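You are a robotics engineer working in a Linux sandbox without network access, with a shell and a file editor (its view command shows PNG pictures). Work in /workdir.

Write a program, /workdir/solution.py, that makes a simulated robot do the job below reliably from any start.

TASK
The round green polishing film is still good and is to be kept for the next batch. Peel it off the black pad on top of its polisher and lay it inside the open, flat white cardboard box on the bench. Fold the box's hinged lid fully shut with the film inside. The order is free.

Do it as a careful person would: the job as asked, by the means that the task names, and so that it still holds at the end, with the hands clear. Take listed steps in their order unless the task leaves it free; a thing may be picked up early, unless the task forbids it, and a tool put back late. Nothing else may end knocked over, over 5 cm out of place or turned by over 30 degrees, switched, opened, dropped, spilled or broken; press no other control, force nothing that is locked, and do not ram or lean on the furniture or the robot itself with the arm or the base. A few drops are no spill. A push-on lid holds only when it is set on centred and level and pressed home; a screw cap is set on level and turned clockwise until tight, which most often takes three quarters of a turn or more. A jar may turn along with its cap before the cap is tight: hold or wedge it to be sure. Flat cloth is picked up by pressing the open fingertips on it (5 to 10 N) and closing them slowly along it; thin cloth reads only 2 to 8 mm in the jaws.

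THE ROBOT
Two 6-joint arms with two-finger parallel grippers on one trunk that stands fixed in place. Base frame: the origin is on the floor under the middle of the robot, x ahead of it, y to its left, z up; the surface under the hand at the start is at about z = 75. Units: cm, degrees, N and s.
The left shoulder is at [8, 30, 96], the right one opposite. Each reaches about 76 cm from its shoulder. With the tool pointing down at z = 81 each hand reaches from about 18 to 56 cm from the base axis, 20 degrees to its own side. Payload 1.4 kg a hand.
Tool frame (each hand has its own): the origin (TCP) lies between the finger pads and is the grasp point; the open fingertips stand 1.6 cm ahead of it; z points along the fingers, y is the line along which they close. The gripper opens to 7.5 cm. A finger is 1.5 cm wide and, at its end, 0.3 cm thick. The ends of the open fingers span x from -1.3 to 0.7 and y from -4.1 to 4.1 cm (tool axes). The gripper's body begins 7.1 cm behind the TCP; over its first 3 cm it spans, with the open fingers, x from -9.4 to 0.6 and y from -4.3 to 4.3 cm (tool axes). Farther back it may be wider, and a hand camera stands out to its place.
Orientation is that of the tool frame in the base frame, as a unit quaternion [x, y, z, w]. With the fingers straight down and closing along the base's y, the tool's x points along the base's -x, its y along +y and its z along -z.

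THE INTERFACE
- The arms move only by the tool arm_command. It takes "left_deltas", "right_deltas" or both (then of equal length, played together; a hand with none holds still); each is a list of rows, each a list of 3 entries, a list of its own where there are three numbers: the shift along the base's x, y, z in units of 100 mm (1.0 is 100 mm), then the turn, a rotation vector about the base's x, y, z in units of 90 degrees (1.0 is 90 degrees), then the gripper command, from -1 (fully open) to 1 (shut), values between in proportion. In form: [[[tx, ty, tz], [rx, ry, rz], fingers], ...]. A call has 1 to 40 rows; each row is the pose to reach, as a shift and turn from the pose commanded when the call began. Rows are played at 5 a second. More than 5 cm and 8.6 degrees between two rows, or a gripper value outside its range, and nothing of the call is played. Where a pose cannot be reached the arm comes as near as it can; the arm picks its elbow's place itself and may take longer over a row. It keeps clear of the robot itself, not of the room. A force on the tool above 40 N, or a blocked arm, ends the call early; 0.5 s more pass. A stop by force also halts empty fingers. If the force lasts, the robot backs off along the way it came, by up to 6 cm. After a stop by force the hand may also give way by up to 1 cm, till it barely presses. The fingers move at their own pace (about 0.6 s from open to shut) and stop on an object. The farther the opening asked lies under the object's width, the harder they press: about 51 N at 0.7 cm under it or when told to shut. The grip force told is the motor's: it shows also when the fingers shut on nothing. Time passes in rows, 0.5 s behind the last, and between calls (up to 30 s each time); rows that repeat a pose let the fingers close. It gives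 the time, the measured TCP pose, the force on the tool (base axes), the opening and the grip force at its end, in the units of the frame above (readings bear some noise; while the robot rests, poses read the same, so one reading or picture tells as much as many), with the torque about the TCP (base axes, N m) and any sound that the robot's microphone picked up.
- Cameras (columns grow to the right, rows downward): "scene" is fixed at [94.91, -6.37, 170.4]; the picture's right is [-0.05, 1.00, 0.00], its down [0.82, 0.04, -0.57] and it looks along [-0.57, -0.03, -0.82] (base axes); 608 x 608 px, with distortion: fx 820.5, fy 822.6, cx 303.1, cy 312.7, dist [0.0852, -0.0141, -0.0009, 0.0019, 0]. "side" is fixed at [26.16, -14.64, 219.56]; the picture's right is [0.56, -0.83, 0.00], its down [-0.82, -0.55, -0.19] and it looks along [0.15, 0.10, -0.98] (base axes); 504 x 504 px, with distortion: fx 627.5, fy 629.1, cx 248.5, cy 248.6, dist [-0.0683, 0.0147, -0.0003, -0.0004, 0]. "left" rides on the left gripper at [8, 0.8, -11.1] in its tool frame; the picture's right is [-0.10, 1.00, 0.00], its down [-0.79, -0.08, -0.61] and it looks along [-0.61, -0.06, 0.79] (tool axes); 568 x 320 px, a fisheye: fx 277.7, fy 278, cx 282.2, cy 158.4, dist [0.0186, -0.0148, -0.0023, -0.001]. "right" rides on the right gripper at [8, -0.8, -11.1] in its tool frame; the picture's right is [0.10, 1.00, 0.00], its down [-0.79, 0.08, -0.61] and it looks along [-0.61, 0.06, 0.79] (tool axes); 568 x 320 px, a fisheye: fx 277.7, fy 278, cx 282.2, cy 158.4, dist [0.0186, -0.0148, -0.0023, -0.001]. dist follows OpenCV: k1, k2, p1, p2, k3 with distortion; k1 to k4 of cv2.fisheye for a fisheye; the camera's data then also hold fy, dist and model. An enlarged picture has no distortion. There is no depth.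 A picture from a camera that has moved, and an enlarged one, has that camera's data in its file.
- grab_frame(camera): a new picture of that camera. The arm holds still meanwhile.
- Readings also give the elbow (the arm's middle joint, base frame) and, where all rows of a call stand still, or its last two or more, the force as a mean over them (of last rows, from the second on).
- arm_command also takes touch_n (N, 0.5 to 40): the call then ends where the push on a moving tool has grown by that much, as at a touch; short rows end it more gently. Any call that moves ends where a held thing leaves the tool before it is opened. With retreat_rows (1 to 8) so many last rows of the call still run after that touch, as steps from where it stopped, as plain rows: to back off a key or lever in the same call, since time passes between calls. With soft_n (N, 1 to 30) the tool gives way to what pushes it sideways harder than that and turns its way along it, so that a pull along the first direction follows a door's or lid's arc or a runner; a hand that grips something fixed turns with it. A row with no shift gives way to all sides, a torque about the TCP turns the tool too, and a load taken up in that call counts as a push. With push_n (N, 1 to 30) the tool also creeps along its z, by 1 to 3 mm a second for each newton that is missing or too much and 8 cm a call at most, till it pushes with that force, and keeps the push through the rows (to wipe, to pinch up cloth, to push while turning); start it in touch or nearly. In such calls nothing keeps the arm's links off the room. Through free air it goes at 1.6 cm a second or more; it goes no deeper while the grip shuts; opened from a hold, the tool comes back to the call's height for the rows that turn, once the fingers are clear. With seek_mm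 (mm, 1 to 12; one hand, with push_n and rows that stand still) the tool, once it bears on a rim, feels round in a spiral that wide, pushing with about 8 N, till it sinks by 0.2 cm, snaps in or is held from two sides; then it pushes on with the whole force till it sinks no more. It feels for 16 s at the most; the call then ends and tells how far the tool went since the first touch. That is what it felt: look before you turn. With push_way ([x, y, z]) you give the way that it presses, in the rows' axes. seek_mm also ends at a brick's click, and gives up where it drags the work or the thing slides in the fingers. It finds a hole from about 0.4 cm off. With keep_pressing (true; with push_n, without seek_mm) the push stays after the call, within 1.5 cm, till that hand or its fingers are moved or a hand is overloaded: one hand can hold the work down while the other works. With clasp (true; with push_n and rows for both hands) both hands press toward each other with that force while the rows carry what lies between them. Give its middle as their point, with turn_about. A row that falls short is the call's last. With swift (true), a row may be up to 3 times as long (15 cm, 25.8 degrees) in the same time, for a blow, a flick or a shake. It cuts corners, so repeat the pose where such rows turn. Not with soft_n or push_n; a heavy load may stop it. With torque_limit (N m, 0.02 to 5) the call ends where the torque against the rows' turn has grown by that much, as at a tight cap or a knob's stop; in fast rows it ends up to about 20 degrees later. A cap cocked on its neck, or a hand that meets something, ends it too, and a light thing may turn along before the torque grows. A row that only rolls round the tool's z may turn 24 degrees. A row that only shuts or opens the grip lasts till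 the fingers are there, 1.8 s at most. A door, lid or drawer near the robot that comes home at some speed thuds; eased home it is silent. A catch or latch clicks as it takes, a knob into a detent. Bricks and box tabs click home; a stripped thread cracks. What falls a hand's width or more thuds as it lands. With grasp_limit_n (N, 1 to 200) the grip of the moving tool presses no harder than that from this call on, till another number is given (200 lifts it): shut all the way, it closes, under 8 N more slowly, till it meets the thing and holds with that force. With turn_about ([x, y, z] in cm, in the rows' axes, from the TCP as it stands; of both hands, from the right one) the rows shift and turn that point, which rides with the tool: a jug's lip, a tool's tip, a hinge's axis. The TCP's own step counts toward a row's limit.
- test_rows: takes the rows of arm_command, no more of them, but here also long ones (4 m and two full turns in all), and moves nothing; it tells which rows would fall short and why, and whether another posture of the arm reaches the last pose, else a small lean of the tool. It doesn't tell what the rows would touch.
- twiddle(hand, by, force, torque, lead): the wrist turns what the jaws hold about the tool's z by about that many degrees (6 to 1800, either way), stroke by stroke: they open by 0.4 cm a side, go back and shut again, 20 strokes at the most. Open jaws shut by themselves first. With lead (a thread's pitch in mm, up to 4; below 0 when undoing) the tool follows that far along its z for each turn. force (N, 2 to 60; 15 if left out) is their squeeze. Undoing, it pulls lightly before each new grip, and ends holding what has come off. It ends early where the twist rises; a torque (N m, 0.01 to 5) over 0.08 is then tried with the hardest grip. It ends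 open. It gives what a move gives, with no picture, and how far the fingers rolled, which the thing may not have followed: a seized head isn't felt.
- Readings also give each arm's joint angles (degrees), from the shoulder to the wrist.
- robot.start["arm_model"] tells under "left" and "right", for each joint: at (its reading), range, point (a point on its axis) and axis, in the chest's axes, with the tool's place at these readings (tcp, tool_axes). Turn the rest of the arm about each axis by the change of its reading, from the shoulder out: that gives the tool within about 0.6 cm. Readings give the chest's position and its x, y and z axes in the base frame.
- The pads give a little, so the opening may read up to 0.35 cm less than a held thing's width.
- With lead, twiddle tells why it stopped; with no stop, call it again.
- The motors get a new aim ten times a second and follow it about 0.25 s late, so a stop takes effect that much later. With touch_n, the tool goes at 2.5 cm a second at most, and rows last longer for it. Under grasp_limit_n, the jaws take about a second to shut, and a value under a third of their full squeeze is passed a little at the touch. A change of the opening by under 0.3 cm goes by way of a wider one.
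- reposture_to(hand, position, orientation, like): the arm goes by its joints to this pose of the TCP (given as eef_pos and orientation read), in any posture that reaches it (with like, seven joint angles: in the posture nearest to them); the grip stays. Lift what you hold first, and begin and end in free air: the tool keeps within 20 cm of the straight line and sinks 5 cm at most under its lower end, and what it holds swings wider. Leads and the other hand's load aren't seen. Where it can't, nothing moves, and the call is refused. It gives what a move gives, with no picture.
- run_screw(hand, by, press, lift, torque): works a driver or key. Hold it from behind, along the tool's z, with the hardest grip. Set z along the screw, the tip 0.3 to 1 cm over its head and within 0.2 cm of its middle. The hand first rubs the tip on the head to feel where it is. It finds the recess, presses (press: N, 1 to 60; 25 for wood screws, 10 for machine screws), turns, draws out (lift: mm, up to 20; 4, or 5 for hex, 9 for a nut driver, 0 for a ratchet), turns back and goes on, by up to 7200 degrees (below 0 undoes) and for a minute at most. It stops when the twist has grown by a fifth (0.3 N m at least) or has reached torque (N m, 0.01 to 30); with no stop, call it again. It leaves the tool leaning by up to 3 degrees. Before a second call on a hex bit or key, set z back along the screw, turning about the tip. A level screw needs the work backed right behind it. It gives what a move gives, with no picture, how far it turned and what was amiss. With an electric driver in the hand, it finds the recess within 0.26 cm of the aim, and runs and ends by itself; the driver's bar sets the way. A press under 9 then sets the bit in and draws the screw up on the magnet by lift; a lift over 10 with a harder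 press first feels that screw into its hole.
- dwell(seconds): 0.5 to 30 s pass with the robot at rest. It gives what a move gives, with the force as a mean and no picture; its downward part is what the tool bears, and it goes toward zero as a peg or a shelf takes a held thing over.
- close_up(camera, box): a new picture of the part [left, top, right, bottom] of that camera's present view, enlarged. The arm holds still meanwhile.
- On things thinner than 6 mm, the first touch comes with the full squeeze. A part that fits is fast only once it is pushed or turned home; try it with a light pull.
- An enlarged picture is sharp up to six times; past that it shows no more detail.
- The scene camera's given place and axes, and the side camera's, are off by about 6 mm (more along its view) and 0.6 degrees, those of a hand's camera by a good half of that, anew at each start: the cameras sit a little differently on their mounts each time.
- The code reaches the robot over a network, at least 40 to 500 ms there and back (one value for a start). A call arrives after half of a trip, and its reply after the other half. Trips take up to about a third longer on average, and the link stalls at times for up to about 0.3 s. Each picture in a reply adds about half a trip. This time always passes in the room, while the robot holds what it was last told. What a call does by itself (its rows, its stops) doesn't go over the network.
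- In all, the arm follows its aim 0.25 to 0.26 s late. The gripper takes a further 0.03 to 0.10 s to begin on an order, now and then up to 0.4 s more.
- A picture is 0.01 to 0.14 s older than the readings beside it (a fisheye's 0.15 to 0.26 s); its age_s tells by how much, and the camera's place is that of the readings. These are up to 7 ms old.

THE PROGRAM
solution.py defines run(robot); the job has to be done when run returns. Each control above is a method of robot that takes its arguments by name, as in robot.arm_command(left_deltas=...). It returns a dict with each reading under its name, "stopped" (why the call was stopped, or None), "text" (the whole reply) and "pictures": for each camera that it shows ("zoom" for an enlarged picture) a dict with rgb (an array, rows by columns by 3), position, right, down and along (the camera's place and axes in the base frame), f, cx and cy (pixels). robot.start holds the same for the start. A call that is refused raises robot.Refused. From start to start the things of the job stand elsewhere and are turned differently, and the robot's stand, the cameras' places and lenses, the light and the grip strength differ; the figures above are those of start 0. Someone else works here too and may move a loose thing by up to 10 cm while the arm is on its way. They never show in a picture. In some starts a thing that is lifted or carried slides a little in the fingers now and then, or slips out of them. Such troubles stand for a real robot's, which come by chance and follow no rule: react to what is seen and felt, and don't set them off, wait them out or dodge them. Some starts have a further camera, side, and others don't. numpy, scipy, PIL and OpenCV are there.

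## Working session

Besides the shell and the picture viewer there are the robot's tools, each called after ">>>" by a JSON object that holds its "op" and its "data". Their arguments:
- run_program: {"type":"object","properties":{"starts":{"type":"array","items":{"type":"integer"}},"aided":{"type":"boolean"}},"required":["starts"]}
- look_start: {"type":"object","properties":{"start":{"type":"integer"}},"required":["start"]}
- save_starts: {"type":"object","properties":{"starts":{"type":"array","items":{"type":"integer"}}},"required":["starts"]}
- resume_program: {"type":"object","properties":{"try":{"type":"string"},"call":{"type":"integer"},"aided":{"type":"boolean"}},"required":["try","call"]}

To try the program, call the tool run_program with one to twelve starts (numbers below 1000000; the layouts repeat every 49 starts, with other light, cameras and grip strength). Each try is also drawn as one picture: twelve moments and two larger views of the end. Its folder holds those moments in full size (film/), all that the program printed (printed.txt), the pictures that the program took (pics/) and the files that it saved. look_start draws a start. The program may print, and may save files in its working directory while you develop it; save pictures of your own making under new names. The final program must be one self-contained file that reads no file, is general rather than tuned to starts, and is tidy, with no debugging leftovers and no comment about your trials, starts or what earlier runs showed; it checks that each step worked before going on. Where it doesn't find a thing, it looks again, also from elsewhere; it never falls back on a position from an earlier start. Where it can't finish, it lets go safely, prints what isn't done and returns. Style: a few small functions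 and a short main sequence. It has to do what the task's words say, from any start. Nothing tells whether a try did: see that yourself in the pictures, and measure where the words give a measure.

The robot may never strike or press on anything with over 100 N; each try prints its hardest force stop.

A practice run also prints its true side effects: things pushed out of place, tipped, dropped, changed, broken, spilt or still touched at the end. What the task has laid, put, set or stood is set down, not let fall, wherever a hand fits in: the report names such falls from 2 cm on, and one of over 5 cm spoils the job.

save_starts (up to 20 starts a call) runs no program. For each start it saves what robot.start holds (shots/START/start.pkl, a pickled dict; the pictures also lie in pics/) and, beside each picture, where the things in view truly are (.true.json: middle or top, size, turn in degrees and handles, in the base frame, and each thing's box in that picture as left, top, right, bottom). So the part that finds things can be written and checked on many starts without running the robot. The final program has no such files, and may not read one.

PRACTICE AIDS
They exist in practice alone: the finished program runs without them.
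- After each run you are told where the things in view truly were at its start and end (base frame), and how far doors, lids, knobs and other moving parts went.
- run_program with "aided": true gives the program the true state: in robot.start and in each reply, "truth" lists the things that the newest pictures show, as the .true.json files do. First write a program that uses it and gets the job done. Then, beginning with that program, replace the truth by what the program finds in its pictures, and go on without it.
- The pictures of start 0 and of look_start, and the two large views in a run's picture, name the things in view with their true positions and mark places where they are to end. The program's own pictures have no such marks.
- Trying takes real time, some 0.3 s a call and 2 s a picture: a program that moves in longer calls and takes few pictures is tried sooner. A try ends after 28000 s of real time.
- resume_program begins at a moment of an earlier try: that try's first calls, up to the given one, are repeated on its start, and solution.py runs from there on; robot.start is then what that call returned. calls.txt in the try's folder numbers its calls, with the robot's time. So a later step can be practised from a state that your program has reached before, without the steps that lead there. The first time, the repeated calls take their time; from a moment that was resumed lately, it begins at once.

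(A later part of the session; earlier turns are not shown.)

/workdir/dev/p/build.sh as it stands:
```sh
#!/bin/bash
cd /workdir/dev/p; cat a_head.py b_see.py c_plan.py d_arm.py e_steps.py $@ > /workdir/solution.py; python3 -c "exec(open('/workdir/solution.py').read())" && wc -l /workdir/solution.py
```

```bash
cd /workdir/dev/p; cat e_steps.py
```

```text
# ---------------------------------------------------------------- finding

def rest(arm):
    arm.swing(Frame(arm.base + 18 * way(5 * arm.side) + 105 * UP, tool(5 * arm.side, 25, 0)))


def withdraw(arm):
    """Leave the start pose, which may be close to things: up, then back and inward."""
    arm.move(Frame(arm.aim.p + [-1.5, 0, 5], tool(0, 10, 0)))
    arm.opening = 0
    arm.move(Frame([24, 22 * arm.side, 102], tool(0, 15, 0)), step=2)
    rest(arm)


def look_out(arm, heading):
    """Go above everything on the bench, with the camera facing along the heading."""
    arm.swing(Frame(arm.base + 36 * way(heading) + 113 * UP, tool(heading, 62, 90 * arm.side)))


def look_down(arm, spot):
    reach = min(np.linalg.norm((spot - arm.base)[:2]) + 2, 45)
    heading = arm.radial(spot) + arm.side * np.degrees(9 / reach)
    arm.swing(Frame(arm.base + reach * way(heading) + 104 * UP, tool(heading, 38, 90 * arm.side)))


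def overviews(robot, arms):
    for camera in ('scene', 'side'):
        if camera in robot.start['pictures']:
            yield View(robot.grab_frame(camera=camera)['pictures'][camera])
    for arm in arms:
        for inward in (15, 40):
            look_out(arm, -inward * arm.side)
            yield arm.view()
        rest(arm)


def find_pad(robot, arms):
    """The middle of the pad under the green film, turned as its polisher is."""
    for view in overviews(robot, arms):
        score, disc = find_disc(view, [60, 0], 60, range(80, 121, 2))
        if score > 15:
            film = fit_film(view, disc, 1)[0].p
            plates = find_squares(view, level(film, bearing(film)).out(PLATE), 1.6, PLATE_HALF,
                                  bearing(film) + np.arange(-45, 45, 1.5), 0.5)
            return level(film, plates[0].yaw)
    raise GiveUp('the green film was not found')


def find_mount(arm):
    """Learn how the hand's camera sits on its mount."""
    views = [View(arm.picture())]
    for inward in (35, 15):
        look_out(arm, -inward * arm.side)
        views.append(View(arm.picture()))
    fingers, clear = fit_fingers(views, arm.reading)
    if clear.mean() > 0.5:
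        arm.mount = fingers.inverse()


def sight_film(arm, near, span):
    """The film, measured in a close-up; it is to lie within `span` of `near`."""
    view = arm.view(grid(near, 8 + span / 2, 8 + span / 2))
    score, disc = find_disc(view, near.p, span, near.p[2] + np.linspace(-span, span, 13))
    film, clear = fit_film(view, disc, span / 3)
    if score < 10 or clear.mean() < 0.3:
        raise GiveUp('the film is not on its pad')
    return film


def look_at_pad(arm, pad):
    heading = arm.radial(pad.p)
    arm.swing(Frame(pad.p - 17 * way(heading) + 12 * UP, tool(heading + 12 * arm.side, 62, 90 * arm.side)))
    return sight_film(arm, pad, 6)


def sight_box(arm, near, span):
    """The box, if it stands within `span` of `near`, and the close-up that shows it."""
    view = arm.view(grid(near, 8 + span, 8 + span))
    rims = find_squares(view, near.out(RIM_HIGH * UP), span, RIM_HALF, near.yaw + np.arange(-6, 7, 3), 0.6)
    box, clear = fit_box(view, rims[0].shifted(-RIM_HIGH * UP))
    return box if clear.mean() > 0.4 else None, view


def on_bench(arm, box):
    far = max(np.linalg.norm(box.p - arm.pose.p) / 15, 1)
    return arm.learn(box, BENCH_Z * UP, [np.inf, np.inf, 0.25 * far, 0.7 * far**2])


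def find_box(arm, pad):
    """Look down on the bench before the polisher, from place to place, for the box and its lid."""
    for aside in (0, 10, -10, 20, -20):
        spot = pad.out([-29, aside * arm.side, 0]) * [1, 1, 0] + (BENCH_Z + RIM_HIGH) * UP
        look_down(arm, spot)
        rims = find_squares(arm.view(), spot, 20, RIM_HALF, range(0, 90, 3), 0.6)
        box, view = sight_box(arm, rims[0].shifted(-RIM_HIGH * UP), 3)
        if box:
            turned = [Frame(box.p, box.R * turn('z', angle)) for angle in (0, 90, 180, 270)]
            votes = [lid_vote(view, box) for box in turned]
            if max(votes) > max(-0.1, sorted(votes)[-2] + 0.3):
                return on_bench(arm, turned[np.argmax(votes)])
    raise GiveUp('the open box was not found')


def calibrate(arm, pad):
    """Learn the arm's errors from the box and the film; gives the pad as this arm finds it."""
    find_mount(arm)
    find_box(arm, pad)
    look_out(arm, arm.radial(pad.p))
    return level(arm.learn(look_at_pad(arm, pad), pad.p, [0.9, 0.9, 0.9, 0.4]).p, pad.yaw)


# ---------------------------------------------------------------- peeling

def tip_at(point, R):
    return Frame(point - R.apply(TIP), R)


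def plan_stroke(arm, pad):
    """Poses of a fingertip that comes down on the film and draws it outward between two posts."""
    options = []
    for face, aslant, skew, tilt, start in product((-90, 0, 90), (-15, 0, 15), range(-30, 31, 15),
                                                   (66, 72, 77, 82), (2, 3.3, 4.5)):
        inward = way(pad.yaw + face + aslant)
        R = tool(bearing(inward) + skew, tilt, 0)
        touch = tip_at(pad.p - start * inward - R.apply([0.7, 0, 0]), R)
        options.append((abs(aslant) / 50 + abs(skew) / 60 + abs(tilt - 70) / 10 + (start - 2) / 3,
                        [touch.shifted(8 * UP - 7 * inward), touch.shifted(3 * UP - 2 * inward),
                         touch, touch.shifted((start - 7) * inward)]))
    return choose(arm, options, polisher_blocks(pad))


def slide_film(arm, pad):
    """Stroke the film until its edge stands out far enough over the pad's rim; gives the film."""
    clear, near, touch, end = plan_stroke(arm, pad)
    length = np.linalg.norm(end.p - touch.p)
    outward, lead, slid = (end.p - touch.p) / length, 1.3, -np.inf
    for _ in range(10):
        film = look_at_pad(arm, pad)
        before, slid = slid, (film.p - pad.p) @ outward
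        if slid > 3.2:
            return film
        if slid < before + 0.3:
            lead = min(lead + 0.3, 2.2)
        stroke = min(length, 5.3 - slid) * outward
        arm.swing(clear)
        arm.move(near, touch.shifted(1.5 * UP))
        arm.move(touch.shifted(0.3 * UP), step=0.3)
        arm.press(lead)
        arm.move(arm.aim.shifted(stroke), step=0.3)
        arm.move(touch.shifted(stroke - 0.8 * outward + 3 * UP), step=0.5)
        arm.move(clear)
    raise GiveUp('the film does not slide on its pad')


def plan_pinch(arm, pad, film):
    """Poses that bring the open jaws over and under the edge that stands out."""
    inward, options = bearing(pad.p - film.p), []
    for skew, tilt, roll in product(range(-30, 31, 15), (66, 72, 78), (90, -90)):
        ahead = way(inward + skew)
        pinch = tip_at(film.p - 4.9 * ahead + 0.15 * UP, tool(inward + skew, tilt, roll * arm.side))
        options.append((abs(skew) / 30 + abs(tilt - 72) / 12 + (roll < 0),
                        [pinch.shifted(up * UP - back * ahead)
                         for up, back in ((10, 8), (4, 4.5), (0, 3), (0, 0))]))
    return choose(arm, options, polisher_blocks(pad), JAWS_AJAR)


def peel_film(arm, pad):
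    """Pinch the film's edge and lift it off; gives where its middle then is in the tool frame."""
    for _ in range(3):
        film = slide_film(arm, pad)
        clear, near, before, pinch = plan_pinch(arm, pad, film)
        arm.swing(clear)
        arm.move(near)
        shift = sight_film(arm, level(film.p), 2).p - film.p
        arm.opening = JAWS_AJAR
        arm.settle(before.shifted(shift))
        if arm.settle(pinch.shifted(shift)) > 0.6:
            arm.move(before.shifted(shift))
        arm.grip(0)
        held = arm.pose.into(film.p + shift)
        arm.move(arm.aim.shifted(4 * UP), step=0.5)
        arm.move(clear)
        if arm.holds:
            return held
    raise GiveUp('the film could not be pinched')


# ---------------------------------------------------------------- laying

def plan_lay(arm, held, place, blocks):
    """Poses, in the frame of the place, that land the film's free edge and unroll it from there."""
    free = np.linalg.norm(held[1:]) - TIP[2] + FILM_R
    chord, rolled, options = free - 0.7, 90 * np.sign(joints(arm.side, arm.aim)[5]), []
    for heading, tilt, roll in product(range(0, 360, 15), range(0, 71, 10), (90, -90)):
        slope, R = np.radians(90 - tilt), tool(heading, tilt, roll)
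        stages = [(4.8 - chord * np.cos(slope), chord * np.sin(slope) + up) for up in (8, 2, 0)]
        stages += [(6.7 - free + radius * (slope - np.sin(slope)), max(radius * (1 - np.cos(slope)), 1.6))
                   for radius in (chord / slope, 3.5)]
        poses = [tip_at(along * way(heading) + (FLOOR + high) * UP - R.apply([held[0], 0, 0]), R)
                 for along, high in stages]
        options.append((abs(tilt - 40) / 25 + abs((heading + 45) % 90 - 45) / 60 + 1.5 * (roll != rolled),
                        [place.carry(pose) for pose in poses]))
    return [place.inverse().carry(pose) for pose in choose(arm, options, blocks, JAWS_AJAR)]


def let_go(arm, clear):
    arm.grip(JAWS_AJAR)
    arm.move(arm.aim.shifted(arm.aim.R.apply(-3.5 * UP)), step=0.4)
    arm.move(clear)
    arm.grip(0)


def lay_film(arm, pad, held):
    """Unroll the film into the box, which is sighted anew at each stage; gives the box."""
    look_out(arm, arm.radial(pad.p))
    box, may_have_moved = find_box(arm, pad), True
    for _ in range(4):
        above, *path = plan_lay(arm, held, box, polisher_blocks(pad) + [lid_block(box)])
        arm.swing(box.carry(above))
        for pose in path:
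            arm.settle(box.carry(pose))
            seen, _ = sight_box(arm, box, 3)
            if seen:
                box = on_bench(arm, seen)
            elif may_have_moved:
                break
        else:
            arm.settle(box.carry(path[-1]))
            let_go(arm, box.carry(path[0]))
            return box
        arm.move(box.carry(above))
        before, box = box, find_box(arm, pad)
        may_have_moved = np.linalg.norm(box.p - before.p) > 2
    raise GiveUp('the box could not be kept in sight')


def put_back(arm, pad, held):
    place = pad.shifted(-FLOOR * UP)
    above, *path = [place.carry(pose) for pose in plan_lay(arm, held, place, polisher_blocks(pad))]
    look_out(arm, arm.radial(pad.p))
    arm.swing(above)
    arm.move(*path, step=0.5)
    let_go(arm, above)


def film_offset(arm, box):
    """The box as it now stands, and where the film's middle lies in it."""
    seen, view = sight_box(arm, box, 3)
    if not seen:
        raise GiveUp('the box was lost from sight')
    score, disc = find_disc(view, seen.p, 8, [seen.p[2] + FLOOR])
    if score < 15:
        raise GiveUp('the film is not in the box')
    offset = seen.into(fit_film(view, Frame(disc.p, seen.R), 0.5)[0].p)
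    return on_bench(arm, seen), offset * [1, 1, 0]


def centre_film(arm, box):
    """See that the film lies within the walls, and draw it there if it does not; gives the box."""
    above = arm.aim
    for _ in range(5):
        box, offset = film_offset(arm, box)
        if np.abs(offset).max() < 0.5:
            return box
        arm.move(tip_at(box.out(offset / 2 + (FLOOR + 1.5) * UP), above.R))
        arm.move(arm.aim.shifted(-1.5 * UP), step=0.3)
        arm.press(1.2)
        goal = arm.pose.p - box.R.apply(offset)
        for _ in range(3):
            arm.move(arm.aim.shifted((goal - arm.pose.p) * [1, 1, 0]), step=0.2)
        arm.move(arm.pose.shifted(2 * UP), step=0.5)
        arm.move(above)
    raise GiveUp('the film does not lie flat in the box')


# ---------------------------------------------------------------- folding

def fold_options(arm, pad, box):
    """Ways for a fingertip to come down behind the lid, swing it over and rise again.

    The tip must be rising when it meets the lid, or it pushes the light box along.
    """
    hand, blocks = np.vstack([hand_points(0), TIP]), polisher_blocks(pad) + [lid_block(box)]
    stations = [(130, 21.5), (135, 15), *product(range(130, -1, -13), [12.4]), (30, 14.5)]
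    options, best_lean = [], tool(box.yaw + 180, 25, 0).apply(UP)
    for heading, tilt, roll, aside in product(range(0, 360, 30), (10, 25, 35, 50, 65), (90, -90, 0), (0, -4, 4)):
        R = tool(box.yaw + heading, tilt, roll * arm.side)
        poses = [tip_at(lid_frame(box, angle).out([out, aside, -0.5]), R) for angle, out in stations]
        options.append((3 * np.linalg.norm(R.apply(UP) - best_lean) + abs(aside) / 5 + (roll == 0)
                        + cramp(clearance(poses[1].out(hand), blocks)), poses))
    return options


def fold_lid(arm, pad, box):
    above, start, *arc, clear = choose(arm, fold_options(arm, pad, box), polisher_blocks(pad))
    arm.swing(above)
    arm.move(start)
    arm.move(*arc, step=0.55)
    arm.press(1.5)
    arm.move(clear, step=0.5)


def lid_is_shut(arm, box):
    """Whether the lid lies level at the height of the walls, with no green showing round it."""
    look_down(arm, box.p)
    view = arm.view(grid(box, 11, 11))
    tops = find_squares(view, box.out(RIM_HIGH * UP), 5, LID_HALF, box.yaw + np.arange(-15, 16, 3), 0.4)
    lid, clear = fit_shut_lid(view, tops[0])
    green = view.sample(view.green, grid(tops[0], 8, 0.25))
    return (clear.mean() > 0.5 and lid.R.apply(UP)[2] > np.cos(np.radians(4))
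            and np.mean(green > np.nanmedian(green) + 20) < 0.005)


def shut_lid(arm, other, pad, box):
    """Fold the lid with whichever arm stands better for it, until it is seen to be shut."""
    arm.move(arm.aim.shifted(6 * UP))
    look_down(arm, box.p)
    own, others = (cheapest(each, fold_options(each, pad, box), polisher_blocks(pad))[0] for each in (arm, other))
    if others + 1 < own:
        rest(arm)
        arm = other
        find_mount(arm)
        look_down(arm, box.p)
    for tried in range(3):
        seen, _ = sight_box(arm, box, 5)
        if seen:
            box = on_bench(arm, seen)
        elif not tried:
            box = find_box(arm, pad)
        fold_lid(arm, pad, box)
        if lid_is_shut(arm, box):
            return
    raise GiveUp('the lid does not stay shut')


def run(robot):
    arms = [Arm(robot, 1), Arm(robot, -1)]
    undone = 'the film is not in the box and the lid is not shut'
    try:
        for arm in arms:
            withdraw(arm)
        pad = find_pad(robot, arms)
        arm, other = arms if pad.p[1] > 0 else arms[::-1]
        pad = calibrate(arm, pad)
        held = peel_film(arm, pad)
        try:
            box = lay_film(arm, pad, held)
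        finally:
            if arm.holds:
                put_back(arm, pad, held)
        box = centre_film(arm, box)
        undone = 'the lid is not shut'
        shut_lid(arm, other, pad, box)
        print('Done: the film lies in the box and the lid is shut.')
    except (GiveUp, robot.Refused) as trouble:
        print(f'Not done: {undone} ({trouble}).')
```

```bash
cd /workdir/dev/p; cat b_see.py; cat c_plan.py
```

```text
# ---------------------------------------------------------------- seeing

class View:
    """A picture that can be sampled at points of the room; what is not seen reads NaN."""

    def __init__(self, picture, hand_error=None):
        self.picture, self.eye = picture, np.array(picture['position'], float)
        self.axes = np.array([picture['right'], picture['down'], picture['along']])
        self.focal = np.array([picture['f'], picture.get('fy', picture['f'])])
        self.centre = np.array([picture['cx'], picture['cy']])
        rgb = picture['rgb'].astype(np.float32)
        if hand_error:
            self.eye, self.axes = hand_error.out(self.eye), hand_error.R.apply(self.axes)
            rows, columns = np.indices(rgb.shape[:2])
            shut_fingers = (rows - self.centre[1] + 0.13 * self.focal[1]
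                            > 1.34 * np.abs(columns - self.centre[0]))
            rgb[shut_fingers] = np.nan
        self.grey, self.blue = rgb.mean(axis=2), rgb[..., 2]
        self.green = rgb[..., 1] - (rgb[..., 0] + rgb[..., 2]) / 2

    def pixels(self, points):
        pic = self.picture
        seen = (points - self.eye) @ self.axes.T
        off = np.hypot(seen[..., 0], seen[..., 1]) + 1e-9
        angle, k = np.minimum(np.arctan2(off, seen[..., 2]), 1.3), pic.get('dist', [0, 0])
        if pic.get('model') == 'fisheye':
            radius = angle * np.polyval([k[3], k[2], k[1], k[0], 1], angle**2)
        else:
            radius = np.tan(angle) * np.polyval([k[1], k[0], 1], np.minimum(np.tan(angle)**2, 1))
        return seen[..., :2] * (radius / off)[..., None] * self.focal + self.centre

    def sample(self, image, points):
        u, v = np.moveaxis(self.pixels(points), -1, 0)
        return ndimage.map_coordinates(image, [v, u], order=1, cval=np.nan)


def grid(frame, half, step):
    """Points of a square in the frame's plane, indexed [x, y]."""
    ticks = np.arange(-half, half + step / 2, step)
    flat = np.array(np.meshgrid(ticks, ticks, [0.0], indexing='ij')).reshape(3, -1).T
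    return frame.out(flat).reshape(len(ticks), len(ticks), 3)


def find_disc(view, middle, span, heights):
    """Where a level green disc of the film's size stands out most, and by how much."""
    radii = np.linalg.norm(grid(level([0, 0, 0]), 8, 0.5), axis=2)
    disc, ring = (radii < FILM_R) * 1.0, ((radii > FILM_R) & (radii < 8)) * 1.0
    found = []
    for z in heights:
        points = grid(level([middle[0], middle[1], z]), span + 8, 0.5)
        green = view.sample(view.green, points)
        inside, around = (
            cv2.filter2D(np.nan_to_num(green), -1, area)
            / np.maximum(cv2.filter2D(np.isfinite(green) * 1.0, -1, area), 0.6 * area.sum())
            for area in (disc, ring))
        score, points = (inside - np.maximum(around, 0))[16:-16, 16:-16], points[16:-16, 16:-16]
        best = np.unravel_index(score.argmax(), score.shape)
        found.append((score[best], level(points[best])))
    return max(found, key=lambda item: item[0])


def find_squares(view, middle, span, half, yaws, slack):
    """Level squares near `middle` whose sides lie on straight edges, the clearest first."""
    step, found = 0.2, []
    side, rim = int(round(half / step)), int(round(half / step)) + 5
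    for yaw in yaws:
        points = grid(level(middle, yaw), span + rim * step, step)
        top, score = np.log(view.sample(view.grey, points) + 30), 0
        for axis in (0, 1):
            slope = np.tanh(np.nan_to_num(np.gradient(top, axis=axis)) / 0.03)
            lines = np.abs(ndimage.uniform_filter1d(slope, int(1.8 * side), axis=1 - axis))
            lines = np.sqrt(ndimage.maximum_filter1d(lines, int(2 * slack / step) + 1, axis=axis))
            lines = ndimage.uniform_filter1d(lines, 5, axis=axis)
            score = score + np.roll(lines, side, axis) + np.roll(lines, -side, axis)
        score, points = score[rim:-rim, rim:-rim], points[rim:-rim, rim:-rim]
        best = np.unravel_index(score.argmax(), score.shape)
        found.append((score[best], level(points[best], yaw)))
    return [frame for _, frame in sorted(found, key=lambda item: -item[0])]


def edge_table(image, pixels, along, ridge):
    """How clearly the image steps down, or shows a thin bright line, across each outline point."""
    across = along[:, ::-1] * [-1, 1] / np.linalg.norm(along, axis=1)[:, None]
    patch = (pixels[:, None, None] + np.arange(-40, 40.1, 0.25)[:, None, None] * across[:, None, None]
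             + np.linspace(-1, 1, 5)[:, None] * along[:, None, None])
    profile = ndimage.map_coordinates(image, [patch[..., 1], patch[..., 0]], order=1, cval=np.nan)
    profile = ndimage.gaussian_filter1d(profile.mean(axis=2), 2, axis=1)
    if ridge:
        outer, inner = (np.maximum(profile - np.roll(profile, shift, axis=1), 0) for shift in (-12, 12))
        strength = np.nan_to_num(np.sqrt(inner * (outer + 0.1 * inner)))
    else:
        strength = np.nan_to_num(np.maximum(np.roll(profile, 4, 1) - np.roll(profile, -4, 1), 0))
    strength[:, :12] = strength[:, -12:] = 0
    return across, strength / (strength + 15)


def fit_outline(view, image, frame, points, tangents, doubt, ridge):
    """Shift and turn a frame, by about `doubt` cm, until its outline lies on the image's edges.

    Also gives how clearly each point of the outline was seen, from 0 to 1.
    """
    random, x = np.random.default_rng(0), np.zeros(6)
    spread, index = np.array([1, 1, 1, 2.5, 2.5, 2.5]) * doubt, np.arange(len(points))

    def placed(x):
        return Frame(frame.p + x[:3], Rot.from_rotvec(x[3:], degrees=True) * frame.R)

    for widest in (1.0, 0.2):
        pixels = view.pixels(placed(x).out(points))
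        along = view.pixels(placed(x).out(points + tangents)) - pixels
        across, table = edge_table(image, pixels, along, ridge)
        slopes = np.array([((view.pixels(placed(x + 0.01 * unit).out(points)) - pixels) * across).sum(1)
                           for unit in np.eye(6)]) * 100 * table.any(axis=1)
        crowd = np.zeros((1, 6))
        for blur in np.geomspace(widest * 20, 0.2, 12):
            stiffness = slopes @ slopes.T / (len(points) * blur**2) + np.diag(1 / spread**2)
            trials = random.multivariate_normal(np.zeros(6), np.linalg.inv(stiffness) / 3, 4000)
            crowd = np.vstack([crowd, crowd[random.integers(len(crowd), size=4000)] + trials])
            cells = np.clip(np.rint(4 * crowd @ slopes).astype(int) + 160, 0, 320)
            clear = ndimage.maximum_filter1d(table, 1 + 2 * int(blur), axis=1)[index, cells]
            order = np.argsort(0.004 * (((x + crowd) / spread)**2).sum(1) - clear.mean(1))
            crowd = crowd[order[:100]]
        x = x + crowd[0]
    return placed(x), clear[order[0]]


def fit_film(view, frame, doubt):
    normals = np.array([way(azimuth) for azimuth in range(0, 360, 6)])
    return fit_outline(view, view.green + 0.2 * view.grey, frame, FILM_R * normals,
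                       np.cross(UP, normals) * 0.3, doubt, False)


def square(half, high):
    """Points and tangents round a level square."""
    normals = np.repeat([way(azimuth) for azimuth in range(0, 360, 90)], 12, axis=0)
    tangents = np.cross(UP, normals)
    return half * normals + high * UP + np.tile(np.linspace(-6, 6, 12), 4)[:, None] * tangents, tangents / 2


def fit_box(view, frame):
    return fit_outline(view, view.grey, frame, *square(RIM_HALF, RIM_HIGH), 1.5, True)


def fit_shut_lid(view, frame):
    return fit_outline(view, view.blue, frame, *square(LID_HALF, 0), 1.5, False)


def fit_fingers(views, hand):
    """Where the shut fingers appear in the tool frame; they alone are dark in all the views."""
    corners = np.vstack([FINGER, FINGER[::-1] * [1, -1, 1]])
    points = np.linspace(corners[:-1], corners[1:], 19)[1::2].reshape(-1, 3)
    tangents = np.tile(np.diff(corners, axis=0), (9, 1))
    tangents *= 0.1 / np.linalg.norm(tangents, axis=1)[:, None]
    eye, brightest = hand.into(views[-1].eye), np.max([view.grey for view in views], axis=0)
    frame, clear = fit_outline(views[-1], -brightest, Frame(views[-1].eye, hand.R), points - eye,
                               tangents, 0.3, False)
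    return hand.inverse().carry(Frame(frame.out(-eye), frame.R)), clear


def lid_vote(view, box):
    """1 if plain light card stands up at this box's hinge, -1 if not, 0 if that is hidden."""
    lid = lid_frame(box, LID_OPEN)
    grey = view.sample(cv2.GaussianBlur(view.grey, (0, 0), 1.5),
                       grid(Frame(lid.out([5, 0, 0]), lid.R), 4, 0.25))
    rough = np.abs(grey - ndimage.convolve(grey, np.ones((7, 7)) / 49, mode='nearest'))
    card = (rough < 0.9) & (grey > 0.6 * np.nanpercentile(view.grey, 90))
    return np.mean((2.0 * card - 1) * np.isfinite(rough))


# ---------------------------------------------------------------- planning

def joints(side, pose):
    """Swing, shoulder, elbow, wrist, sway and roll (radians) that put the tool at a pose."""
    wrist = pose.out(-WRIST) - [6, 30 * side, 96]
    swing = np.arctan2(wrist[1], wrist[0])
    pitch, sway, roll = (Rot.from_euler('z', -swing) * pose.R).as_euler('YXZ')
    pitch %= 2 * np.pi
    out = np.hypot(*wrist[:2]) - 2 - WRIST_LINK * np.sin(pitch)
    high = wrist[2] - WRIST_LINK * np.cos(pitch)
    elbow = np.arccos(np.clip((out**2 + high**2 - UPPER_ARM**2 - FOREARM**2)
                              / (2 * UPPER_ARM * FOREARM), -1, 1))
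    shoulder = np.arctan2(high, out) + np.angle(UPPER_ARM + FOREARM * np.exp(1j * elbow))
    return np.array([swing, shoulder, elbow, pitch + shoulder - elbow, sway, roll])


def links(side, q):
    """Where the elbow, the forearm's end and the wrist's centre are."""
    ends = np.cumsum([2 + UPPER_ARM * np.exp(1j * q[1]), FOREARM * np.exp(1j * (q[1] - q[2])),
                      WRIST_LINK * 1j * np.exp(-1j * (q[3] - q[1] + q[2]))])
    return [6, 30 * side, 96] + np.outer(ends.real, way(np.degrees(q[0]))) + np.outer(ends.imag, UP)


def tool_pose(side, q):
    R = Rot.from_euler('z', q[0]) * Rot.from_euler('YXZ', [q[3] - q[1] + q[2], q[4], q[5]])
    return Frame(links(side, q)[2] + R.apply(WRIST), R)


def spare_reach(q):
    """How far the joints are from their limits and the elbow from straight, as a length."""
    elbow, wrist, sway, roll = np.degrees(q[2:])
    angle = min(160 - elbow, 88 - abs(wrist - 103.8), 88 - abs(sway), 118 - abs(roll))
    return min(angle / 4, (elbow - 20) / 6)


def hand_points(opening):
    """Points on the hand's outline in the tool frame, without the fingertips."""
    parts = [((-9.4, 0.6), (-4.3, 4.3), (-9.5, -7.1)), ((-7.3, -1.5), (-2.9, 2.9), (-22, -10)),
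             ((7.2, 10.2), (-2.1, 2.1), (-13.4, -10.4)), ((-1.5, 7.2), (-1, 1), (-12.7, -11.5))]
    for z, back, thick in ((-2, 3.3, 1.6), (-4, 4.6, 2.3), (-5.5, 8.3, 2.6)):
        parts.append(((-back, 0.6), (-opening / 2 - thick, opening / 2 + thick), (z, z)))
    return np.array([point for part in parts for point in product(
        *(np.linspace(a, b, int(np.ceil((b - a) / 2.5)) + 1) for a, b in part))])


def polisher_blocks(pad):
    """Blocks (frame, middle, half sizes) round the polisher, its posts and what stands beside it."""
    blocks = [((0, 0, -12), (12, 12, 12)), ((0, 0, -16), (14.8, 12, 8.5)),
              ((0, 0, -18.5), (17.6, 12, 5)), ((0, 0, -15.5), (17.5, 40, 8)),
              ((-20, -31, -18.5), (7, 8.5, 5)), ((0, 48.9, -3.2), (13, 13, 12)),
              ((0, 0, -24), (80, 80, 1))]
    for x, y in product((-1, 1), repeat=2):
        corner = np.array([x, y, 0])
        blocks += [(corner * POST_OFF + 4.4 * UP, (1.4, 1.4, 4.4)),
                   (corner * (POST_OFF - 1.2) + 4.2 * UP, (1, 1, 0.5)),
                   (corner * (POST_OFF + 2) + 6.2 * UP, (2.6, 2.6, 1.2))]
    return [(pad, PLATE + middle, half) for middle, half in blocks]


def lid_frame(box, angle):
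    """Origin on the hinge, x along the lid, z out of its inner face."""
    return Frame(box.out(HINGE), box.R * turn('y', 180 + angle))


def lid_block(box):
    return lid_frame(box, LID_OPEN), (7.6, 0, 0), (7.6, 7, 0.1)


def clearance(points, blocks):
    least = np.inf
    for frame, middle, half in blocks:
        over = np.abs(frame.into(points) - middle) - half
        gaps = np.linalg.norm(np.maximum(over, 0), axis=1) + np.minimum(over.max(axis=1), 0)
        least = min(least, gaps.min())
    return least


def cramp(room):
    return 6 / np.clip(room, 0.1, MOST_ROOM)


def cheapest(arm, options, blocks, opening=0.0):
    """Cost and poses of the (penalty, poses) option that best keeps off joint limits and blocks."""
    hand, least, best = hand_points(opening), 25.0, None
    for penalty, poses in sorted(options, key=lambda option: option[0]):
        if penalty + cramp(MOST_ROOM) >= least:
            break
        postures = [joints(arm.side, pose) for pose in poses]
        room = min(spare_reach(q - arm.offsets) for q in postures)
        if penalty + cramp(room) < least:
            forearms = [np.linspace(*links(arm.side, q)[:2], 8) - 3.5 * UP for q in postures]
            room = min(room, clearance(np.vstack([pose.out(hand) for pose in poses] + forearms), blocks))
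            if penalty + cramp(room) < least:
                least, best = penalty + cramp(room), poses
    return least, best


def choose(arm, options, blocks, opening=0.0):
    _, poses = cheapest(arm, options, blocks, opening)
    if poses is None:
        raise GiveUp('there is no room for the hand')
    return poses
```

```bash
cd /workdir/dev/p; cat z_dbg.py; cat z_opt.py; cat res.sh; cat z_res.py; cat ../sum.py; cat ../lg.sh
```

```text
# ---- development hooks
import inspect, traceback
np.set_printoptions(precision=2,suppress=True,linewidth=200)
def log(*a):
    with open('log.txt','a') as f: print(*a,file=f)
TRUTH={}; NCALL=[0]
def tru():
    f,b,l=(TRUTH.get(n) for n in ('polishing film','lapping film box','film box lid'))
    s=''
    if f: s+=' film %s top %s'%(f['centre'],f['top_z'])
    if b: s+=' box %s yaw %s tilt %s'%(b['centre'],b['yaw'],b['tilt'])
    if l and b: s+=' hinge %.0f lid %s'%(bearing(np.array(l['pivot'])-b['centre']),l['now'])
    if f and l and b and f['centre'][2]<80: s+=' inbox %s'%level(b['centre'],bearing(np.array(l['pivot'])-b['centre'])).into(np.array(f['centre']))
    return s and 'TRUE'+s
def _hook(robot):
    for t in robot.start.get('truth',[]): TRUTH.setdefault(t['name'],t)
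    for n in ('arm_command','grab_frame','close_up','dwell'):
        def wrap(fn,n):
            def f(**k):
                o=fn(**k); NCALL[0]+=1
                for t in o.get('truth',[]) or []:
                    if t['name'] in ('polishing film','lapping film box','film box lid'): TRUTH[t['name']]=t
                if n=='arm_command':
                    extra=[l for l in o['text'].split('\n') if not l.startswith(('left_','right_','t:','chest','right joints','left joints','stopped','truth'))]
                    if extra or o['stopped']: log('   !!',o['stopped'],extra)
                return o
            return f
        setattr(robot,n,wrap(getattr(robot,n),n))
_read=Arm.read
def _r(s,o):
    _read(s,o); s.o=o
Arm.read=_r
_play=Arm.play
def _p(s,poses,**k):
    try: _play(s,poses,**k)
    finally:
        o=s.o; st=[f for f in inspect.stack()[1:] if f.function not in ('move','swing','grip','_p','play')]
        fr=st[1] if st[0].function in ('settle','press') else st[0]
        cl=min(clearance(p.out(hand_points(s.opening)),polisher_blocks(PADS[-1])) for p in poses) if PADS else 9; el=min(np.degrees(joints(s.side,p)[2]-s.offsets[2]) for p in poses)
        log('#%d %s:%d%s'%(NCALL[0],fr.function,fr.lineno,'+'*(fr is not st[0])),s.name[0],'t',o['t'],'cmd',poses[-1].p,'lag',s.pose.p-poses[-1].p,'dR',(s.pose.R*poses[-1].R.inv()).as_rotvec(degrees=True).round(1),'w',s.width,'F',np.array(o[s.name+'_wrist_force']),'cl %.1f el %.0f'%(cl,el))
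        if any(k in SRC(fr) for k in SHOTS): snap(s)
Arm.play=_p
SHOTS=[]; PADS=[]
def SRC(fr): return (fr.code_context or [''])[0]
def snap(s):
    s.robot.grab_frame(camera=s.name); v=SCENE[0]; X=s.pose.out(TIP*2); u,w=v.pixels(X); Q=12*v.focal[0]/np.linalg.norm(X-v.eye)
    s.robot.close_up(camera='scene',box=[int(max(0,u-Q)),int(max(0,w-Q)),int(min(608,u+Q)),int(min(608,w+Q))]); log('      snap',tru())
SCENE=[]
def show(x):
    if isinstance(x,Frame): return '<%s yaw %.1f tilt %s>'%(x.p,x.yaw,np.degrees(x.R.apply(UP)[:2]).round(1))
    if isinstance(x,View): return 'view'
    if isinstance(x,tuple): return ' '.join(show(y) for y in x)
    if isinstance(x,np.ndarray) and x.size>8: return 'clear %.2f %s'%(x.mean(),x[:len(x)//4*4].reshape(4,-1).mean(1))
    if isinstance(x,(float,np.floating)): return '%.2f'%x
    return str(x)
STEPS=('slide_film','peel_film','lay_film','fold_lid','centre_film','find_box','shut_lid')
def fl(f): return [f.p.tolist(),f.R.as_quat().tolist()]
def unfl(x): return Frame(x[0],Rot.from_quat(x[1]))
def dump(name,a):
    import json; s=a[0]
    with open('states.txt','a') as f: print(json.dumps(dict(call=NCALL[0],name=name,side=s.side,opening=s.opening,offsets=s.offsets.tolist(),mount=fl(s.mount),sent=fl(s.sent),sightings=[[q.tolist(),fl(l),np.array(p).tolist(),[min(x,1e9) for x in d]] for q,l,p,d in s.sightings],args=[fl(x) if isinstance(x,Frame) else x.tolist() for x in a[1:] if isinstance(x,(Frame,np.ndarray))])),file=f)
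def undump(robot,d):
    s=Arm(robot,d['side']); s.opening=d['opening']; s.offsets=np.array(d['offsets']); s.mount=unfl(d['mount']); s.sent=unfl(d['sent'])
    s.sightings=[(np.array(q),unfl(l),np.array(p),dd) for q,l,p,dd in d['sightings']]; return s,[unfl(x) if len(x)==2 else np.array(x) for x in d['args']]
def _trace(name,truth=False):
    fn=globals()[name]
    def f(*a,**k):
        if a and isinstance(a[0],Arm) and name in STEPS: dump(name,a)
        r=fn(*a,**k); log('   #%d %s ->'%(NCALL[0],name),show(r),tru() if truth else '')
        if name in ('find_pad','calibrate'): PADS.append(r)
        return r
    globals()[name]=f
for _n in ('fit_box','fit_shut_lid','fit_film','lid_vote','find_disc','fit_fingers'): _trace(_n)
for _n in ('find_pad','find_box','slide_film','peel_film','lay_film','film_offset','fold_lid','sight_film','on_bench','lid_is_shut','centre_film','calibrate'):
    if _n in globals(): _trace(_n,True)
_learn=Arm.learn
def _l(s,*a):
    r=_learn(s,*a); log('   offsets',np.degrees(s.offsets).round(1)); return r
Arm.learn=_l
_choose=choose
def choose(arm,options,blocks,opening=0.0):
    r=_choose(arm,options,blocks,opening); pen=[o[0] for o in options if o[1] is r][0]
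    z=r[0].R.apply(UP)
    log('   choose pen %.2f reach %.1f clear %.1f heading %.0f tilt %.0f q %s'%(pen,min(spare_reach(joints(arm.side,p)-arm.offsets) for p in r),clearance(np.vstack([p.out(hand_points(opening)) for p in r]),blocks),bearing(z),np.degrees(np.arccos(-z[2])),np.degrees(joints(arm.side,r[0])).round()))
    return r
_run=run
def run(robot):
    _hook(robot); log(tru())
    if 'scene' in robot.start['pictures']: SCENE.append(View(robot.start['pictures']['scene']))
    try: _run(robot)
    except Exception: log(traceback.format_exc()); print(traceback.format_exc().strip().split('\n')[-1])
    log('END',tru())
SHOTS=[]
#!/bin/bash
# res.sh RUN NAME experiment.py [index] : builds a solution that resumes at that step
cd /workdir/dev/p; python3 - "$@" <<'P'
import sys,json
S=[json.loads(l) for l in open('/workdir/runs/%s/states.txt'%sys.argv[1])]
d=[s for s in S if s['name']==sys.argv[2]][int(sys.argv[4]) if len(sys.argv)>4 else 0]
pad=[s for s in S if s['name']=='slide_film'][0]['args'][0]
open('z_res.py','w').write('STATE=%r\nPAD=%r\n'%(d,pad)+open(sys.argv[3]).read()+'\ndef _run(robot):\n    arm,args=undump(robot,STATE); NCALL[0]=STATE["call"]; experiment(arm,unfl(PAD),*args)\n')
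print('resume at call',d['call'])
P
./build.sh z_dbg.py z_opt.py z_res.py
STATE={'call': 87, 'name': 'fold_lid', 'side': -1, 'opening': 0, 'offsets': [3.883858361392693e-09, -5.247227487879857e-06, -7.741671102344743e-05, -0.003114797784045538, -0.0010075803617390637, 0.0011192389896489976], 'mount': [[-0.0636085688563956, 0.10256367763369895, 0.3175910385022439], [-0.0021984226135602636, -0.0011884062751774671, -0.00117448744389137, 0.9999961875966236]], 'sent': [[44.12175118650735, -10.865553324598544, 104.0], [-0.8046893370424469, 0.49646797243482726, -0.1709476320232434, 0.27707675886346866]], 'sightings': [[[0.5970559325696512, 1.544793816377026, 1.5236119093658906, 2.4977825884737674, 0.09034967424012863, -1.4655113142417102], [[-9.19394168611268, 19.426777502670674, 21.73156356267198], [0.9399683150342362, 0.07778605450575908, -0.026532771310711998, 0.33121731310832686]], [0.0, 0.0, 75.0], [1000000000.0, 1000000000.0, 0.5094084539782842, 2.906366097426911]]], 'args': [[[66.01566159027504, 3.142597033761472, 101.99349709975576], [0.0, 0.0, -0.0022769346324748134, 0.9999974077809799]], [[38.64235123185064, -3.7425436980411924, 75.0113977100404], [0.0, 0.0, -0.5960215142779958, 0.8029684642112447]]]}
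PAD=[[66.01566159027504, 3.142597033761472, 101.99349709975576], [0.0, 0.0, -0.0022769346324748134, 0.9999974077809799]]
SHOTS=[]
def experiment(arm,pad,_,box):
    PADS.append(pad); fold_lid(arm,pad,box); lid_is_shut(arm,box)

def _run(robot):
    arm,args=undump(robot,STATE); NCALL[0]=STATE["call"]; experiment(arm,unfl(PAD),*args)
import sys,re,glob,os
for d in sorted(glob.glob('/workdir/runs/%s*'%sys.argv[1])):
    if not os.path.exists(d+'/log.txt'): continue
    T=open(d+'/log.txt').read().split('\n'); P=open(d+'/printed.txt').read().strip()
    box=[re.search(r'box \[(.*?)\] yaw (\S+)',l) for l in T]; box=[(tuple(map(float,m[1].split(',')))[:2],m[2]) for m in box if m]
    fb=[float(re.search(r'clear (\S+)',l)[1]) for l in T if 'fit_box ->' in l]
    strokes=sum('sight_film ->' in l for l in T); off=[re.search(r'> (\[[^\]]*\])( TRUE|$| $)',l) for l in T if 'film_offset ->' in l]
    lid=[re.search(r'tilt (\[.*?\])> clear (\S+)',l).groups() for l in T if 'fit_shut_lid ->' in l]
    ch=[re.search(r'pen (\S+) reach (\S+) clear (\S+) heading (\S+) tilt (\S+)',l) for l in T if 'choose' in l]
    end=[l for l in T if l.startswith('END')]; cl=[(float(m[2]),m[1]) for m in (re.search(r'#\d+ (\w+):.* cl (\S+) el',l) for l in T) if m]
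    arms=''.join(dict.fromkeys(re.findall(r'(?:slide_film|fold_lid):\d+\+? ([lr])',' '.join(T))))
    print(d.split('/')[-1],arms,P[:60],'| sights',strokes,'boxclear',min(fb or [0]),len(fb),'off',[o and o[1] for o in off],'lid',lid,'cl',min(cl or [0]),'plans',['%s/%s/t%s'%(m[2],m[3],m[5]) for m in ch],'box',box and [box[0],box[-1]],end and re.sub(r'box \[.*hinge \S+','',end[0][9:]),'!!' if any('!!' in l and 'thud' not in l for l in T) else '')
#!/bin/bash
# short log
grep -v "find_disc\|lid_vote\|fit_film\|fit_box\|offsets\|rest:\|find_mount:\|run:\|look_at_pad:\|look_down:" /workdir/runs/$1/log.txt | sed 's/ tilt \[0. 0.\]//g; s/ tilt 0 / /; s/  */ /g; s/TRUE/T/' | cut -c1-${2:-190}
```

```bash
cd /workdir/dev/p; ./build.sh z_dbg.py z_opt.py; ls /workdir /workdir/runs | head -120
```

```text
928 /workdir/solution.py
/workdir:
dev
pics
runs
shots
solution.py
start0

/workdir/runs:
004_start2
005_start2
006_start2
007_start2
008_start2
009_start2
010_start2
011_start2
012_start2
013_start0
013_start13
013_start16
013_start19
013_start23
013_start29
013_start34
013_start7
014_start0
014_start7
015_start0
015_start7
016_start0
016_start13
016_start16
016_start19
017_start0
018_start0
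019_start0
020_start10
020_start19
020_start24
020_start46
021_start17
021_start19
021_start22
021_start23
021_start24
021_start46
022_start23
023_start23
024_start23
```

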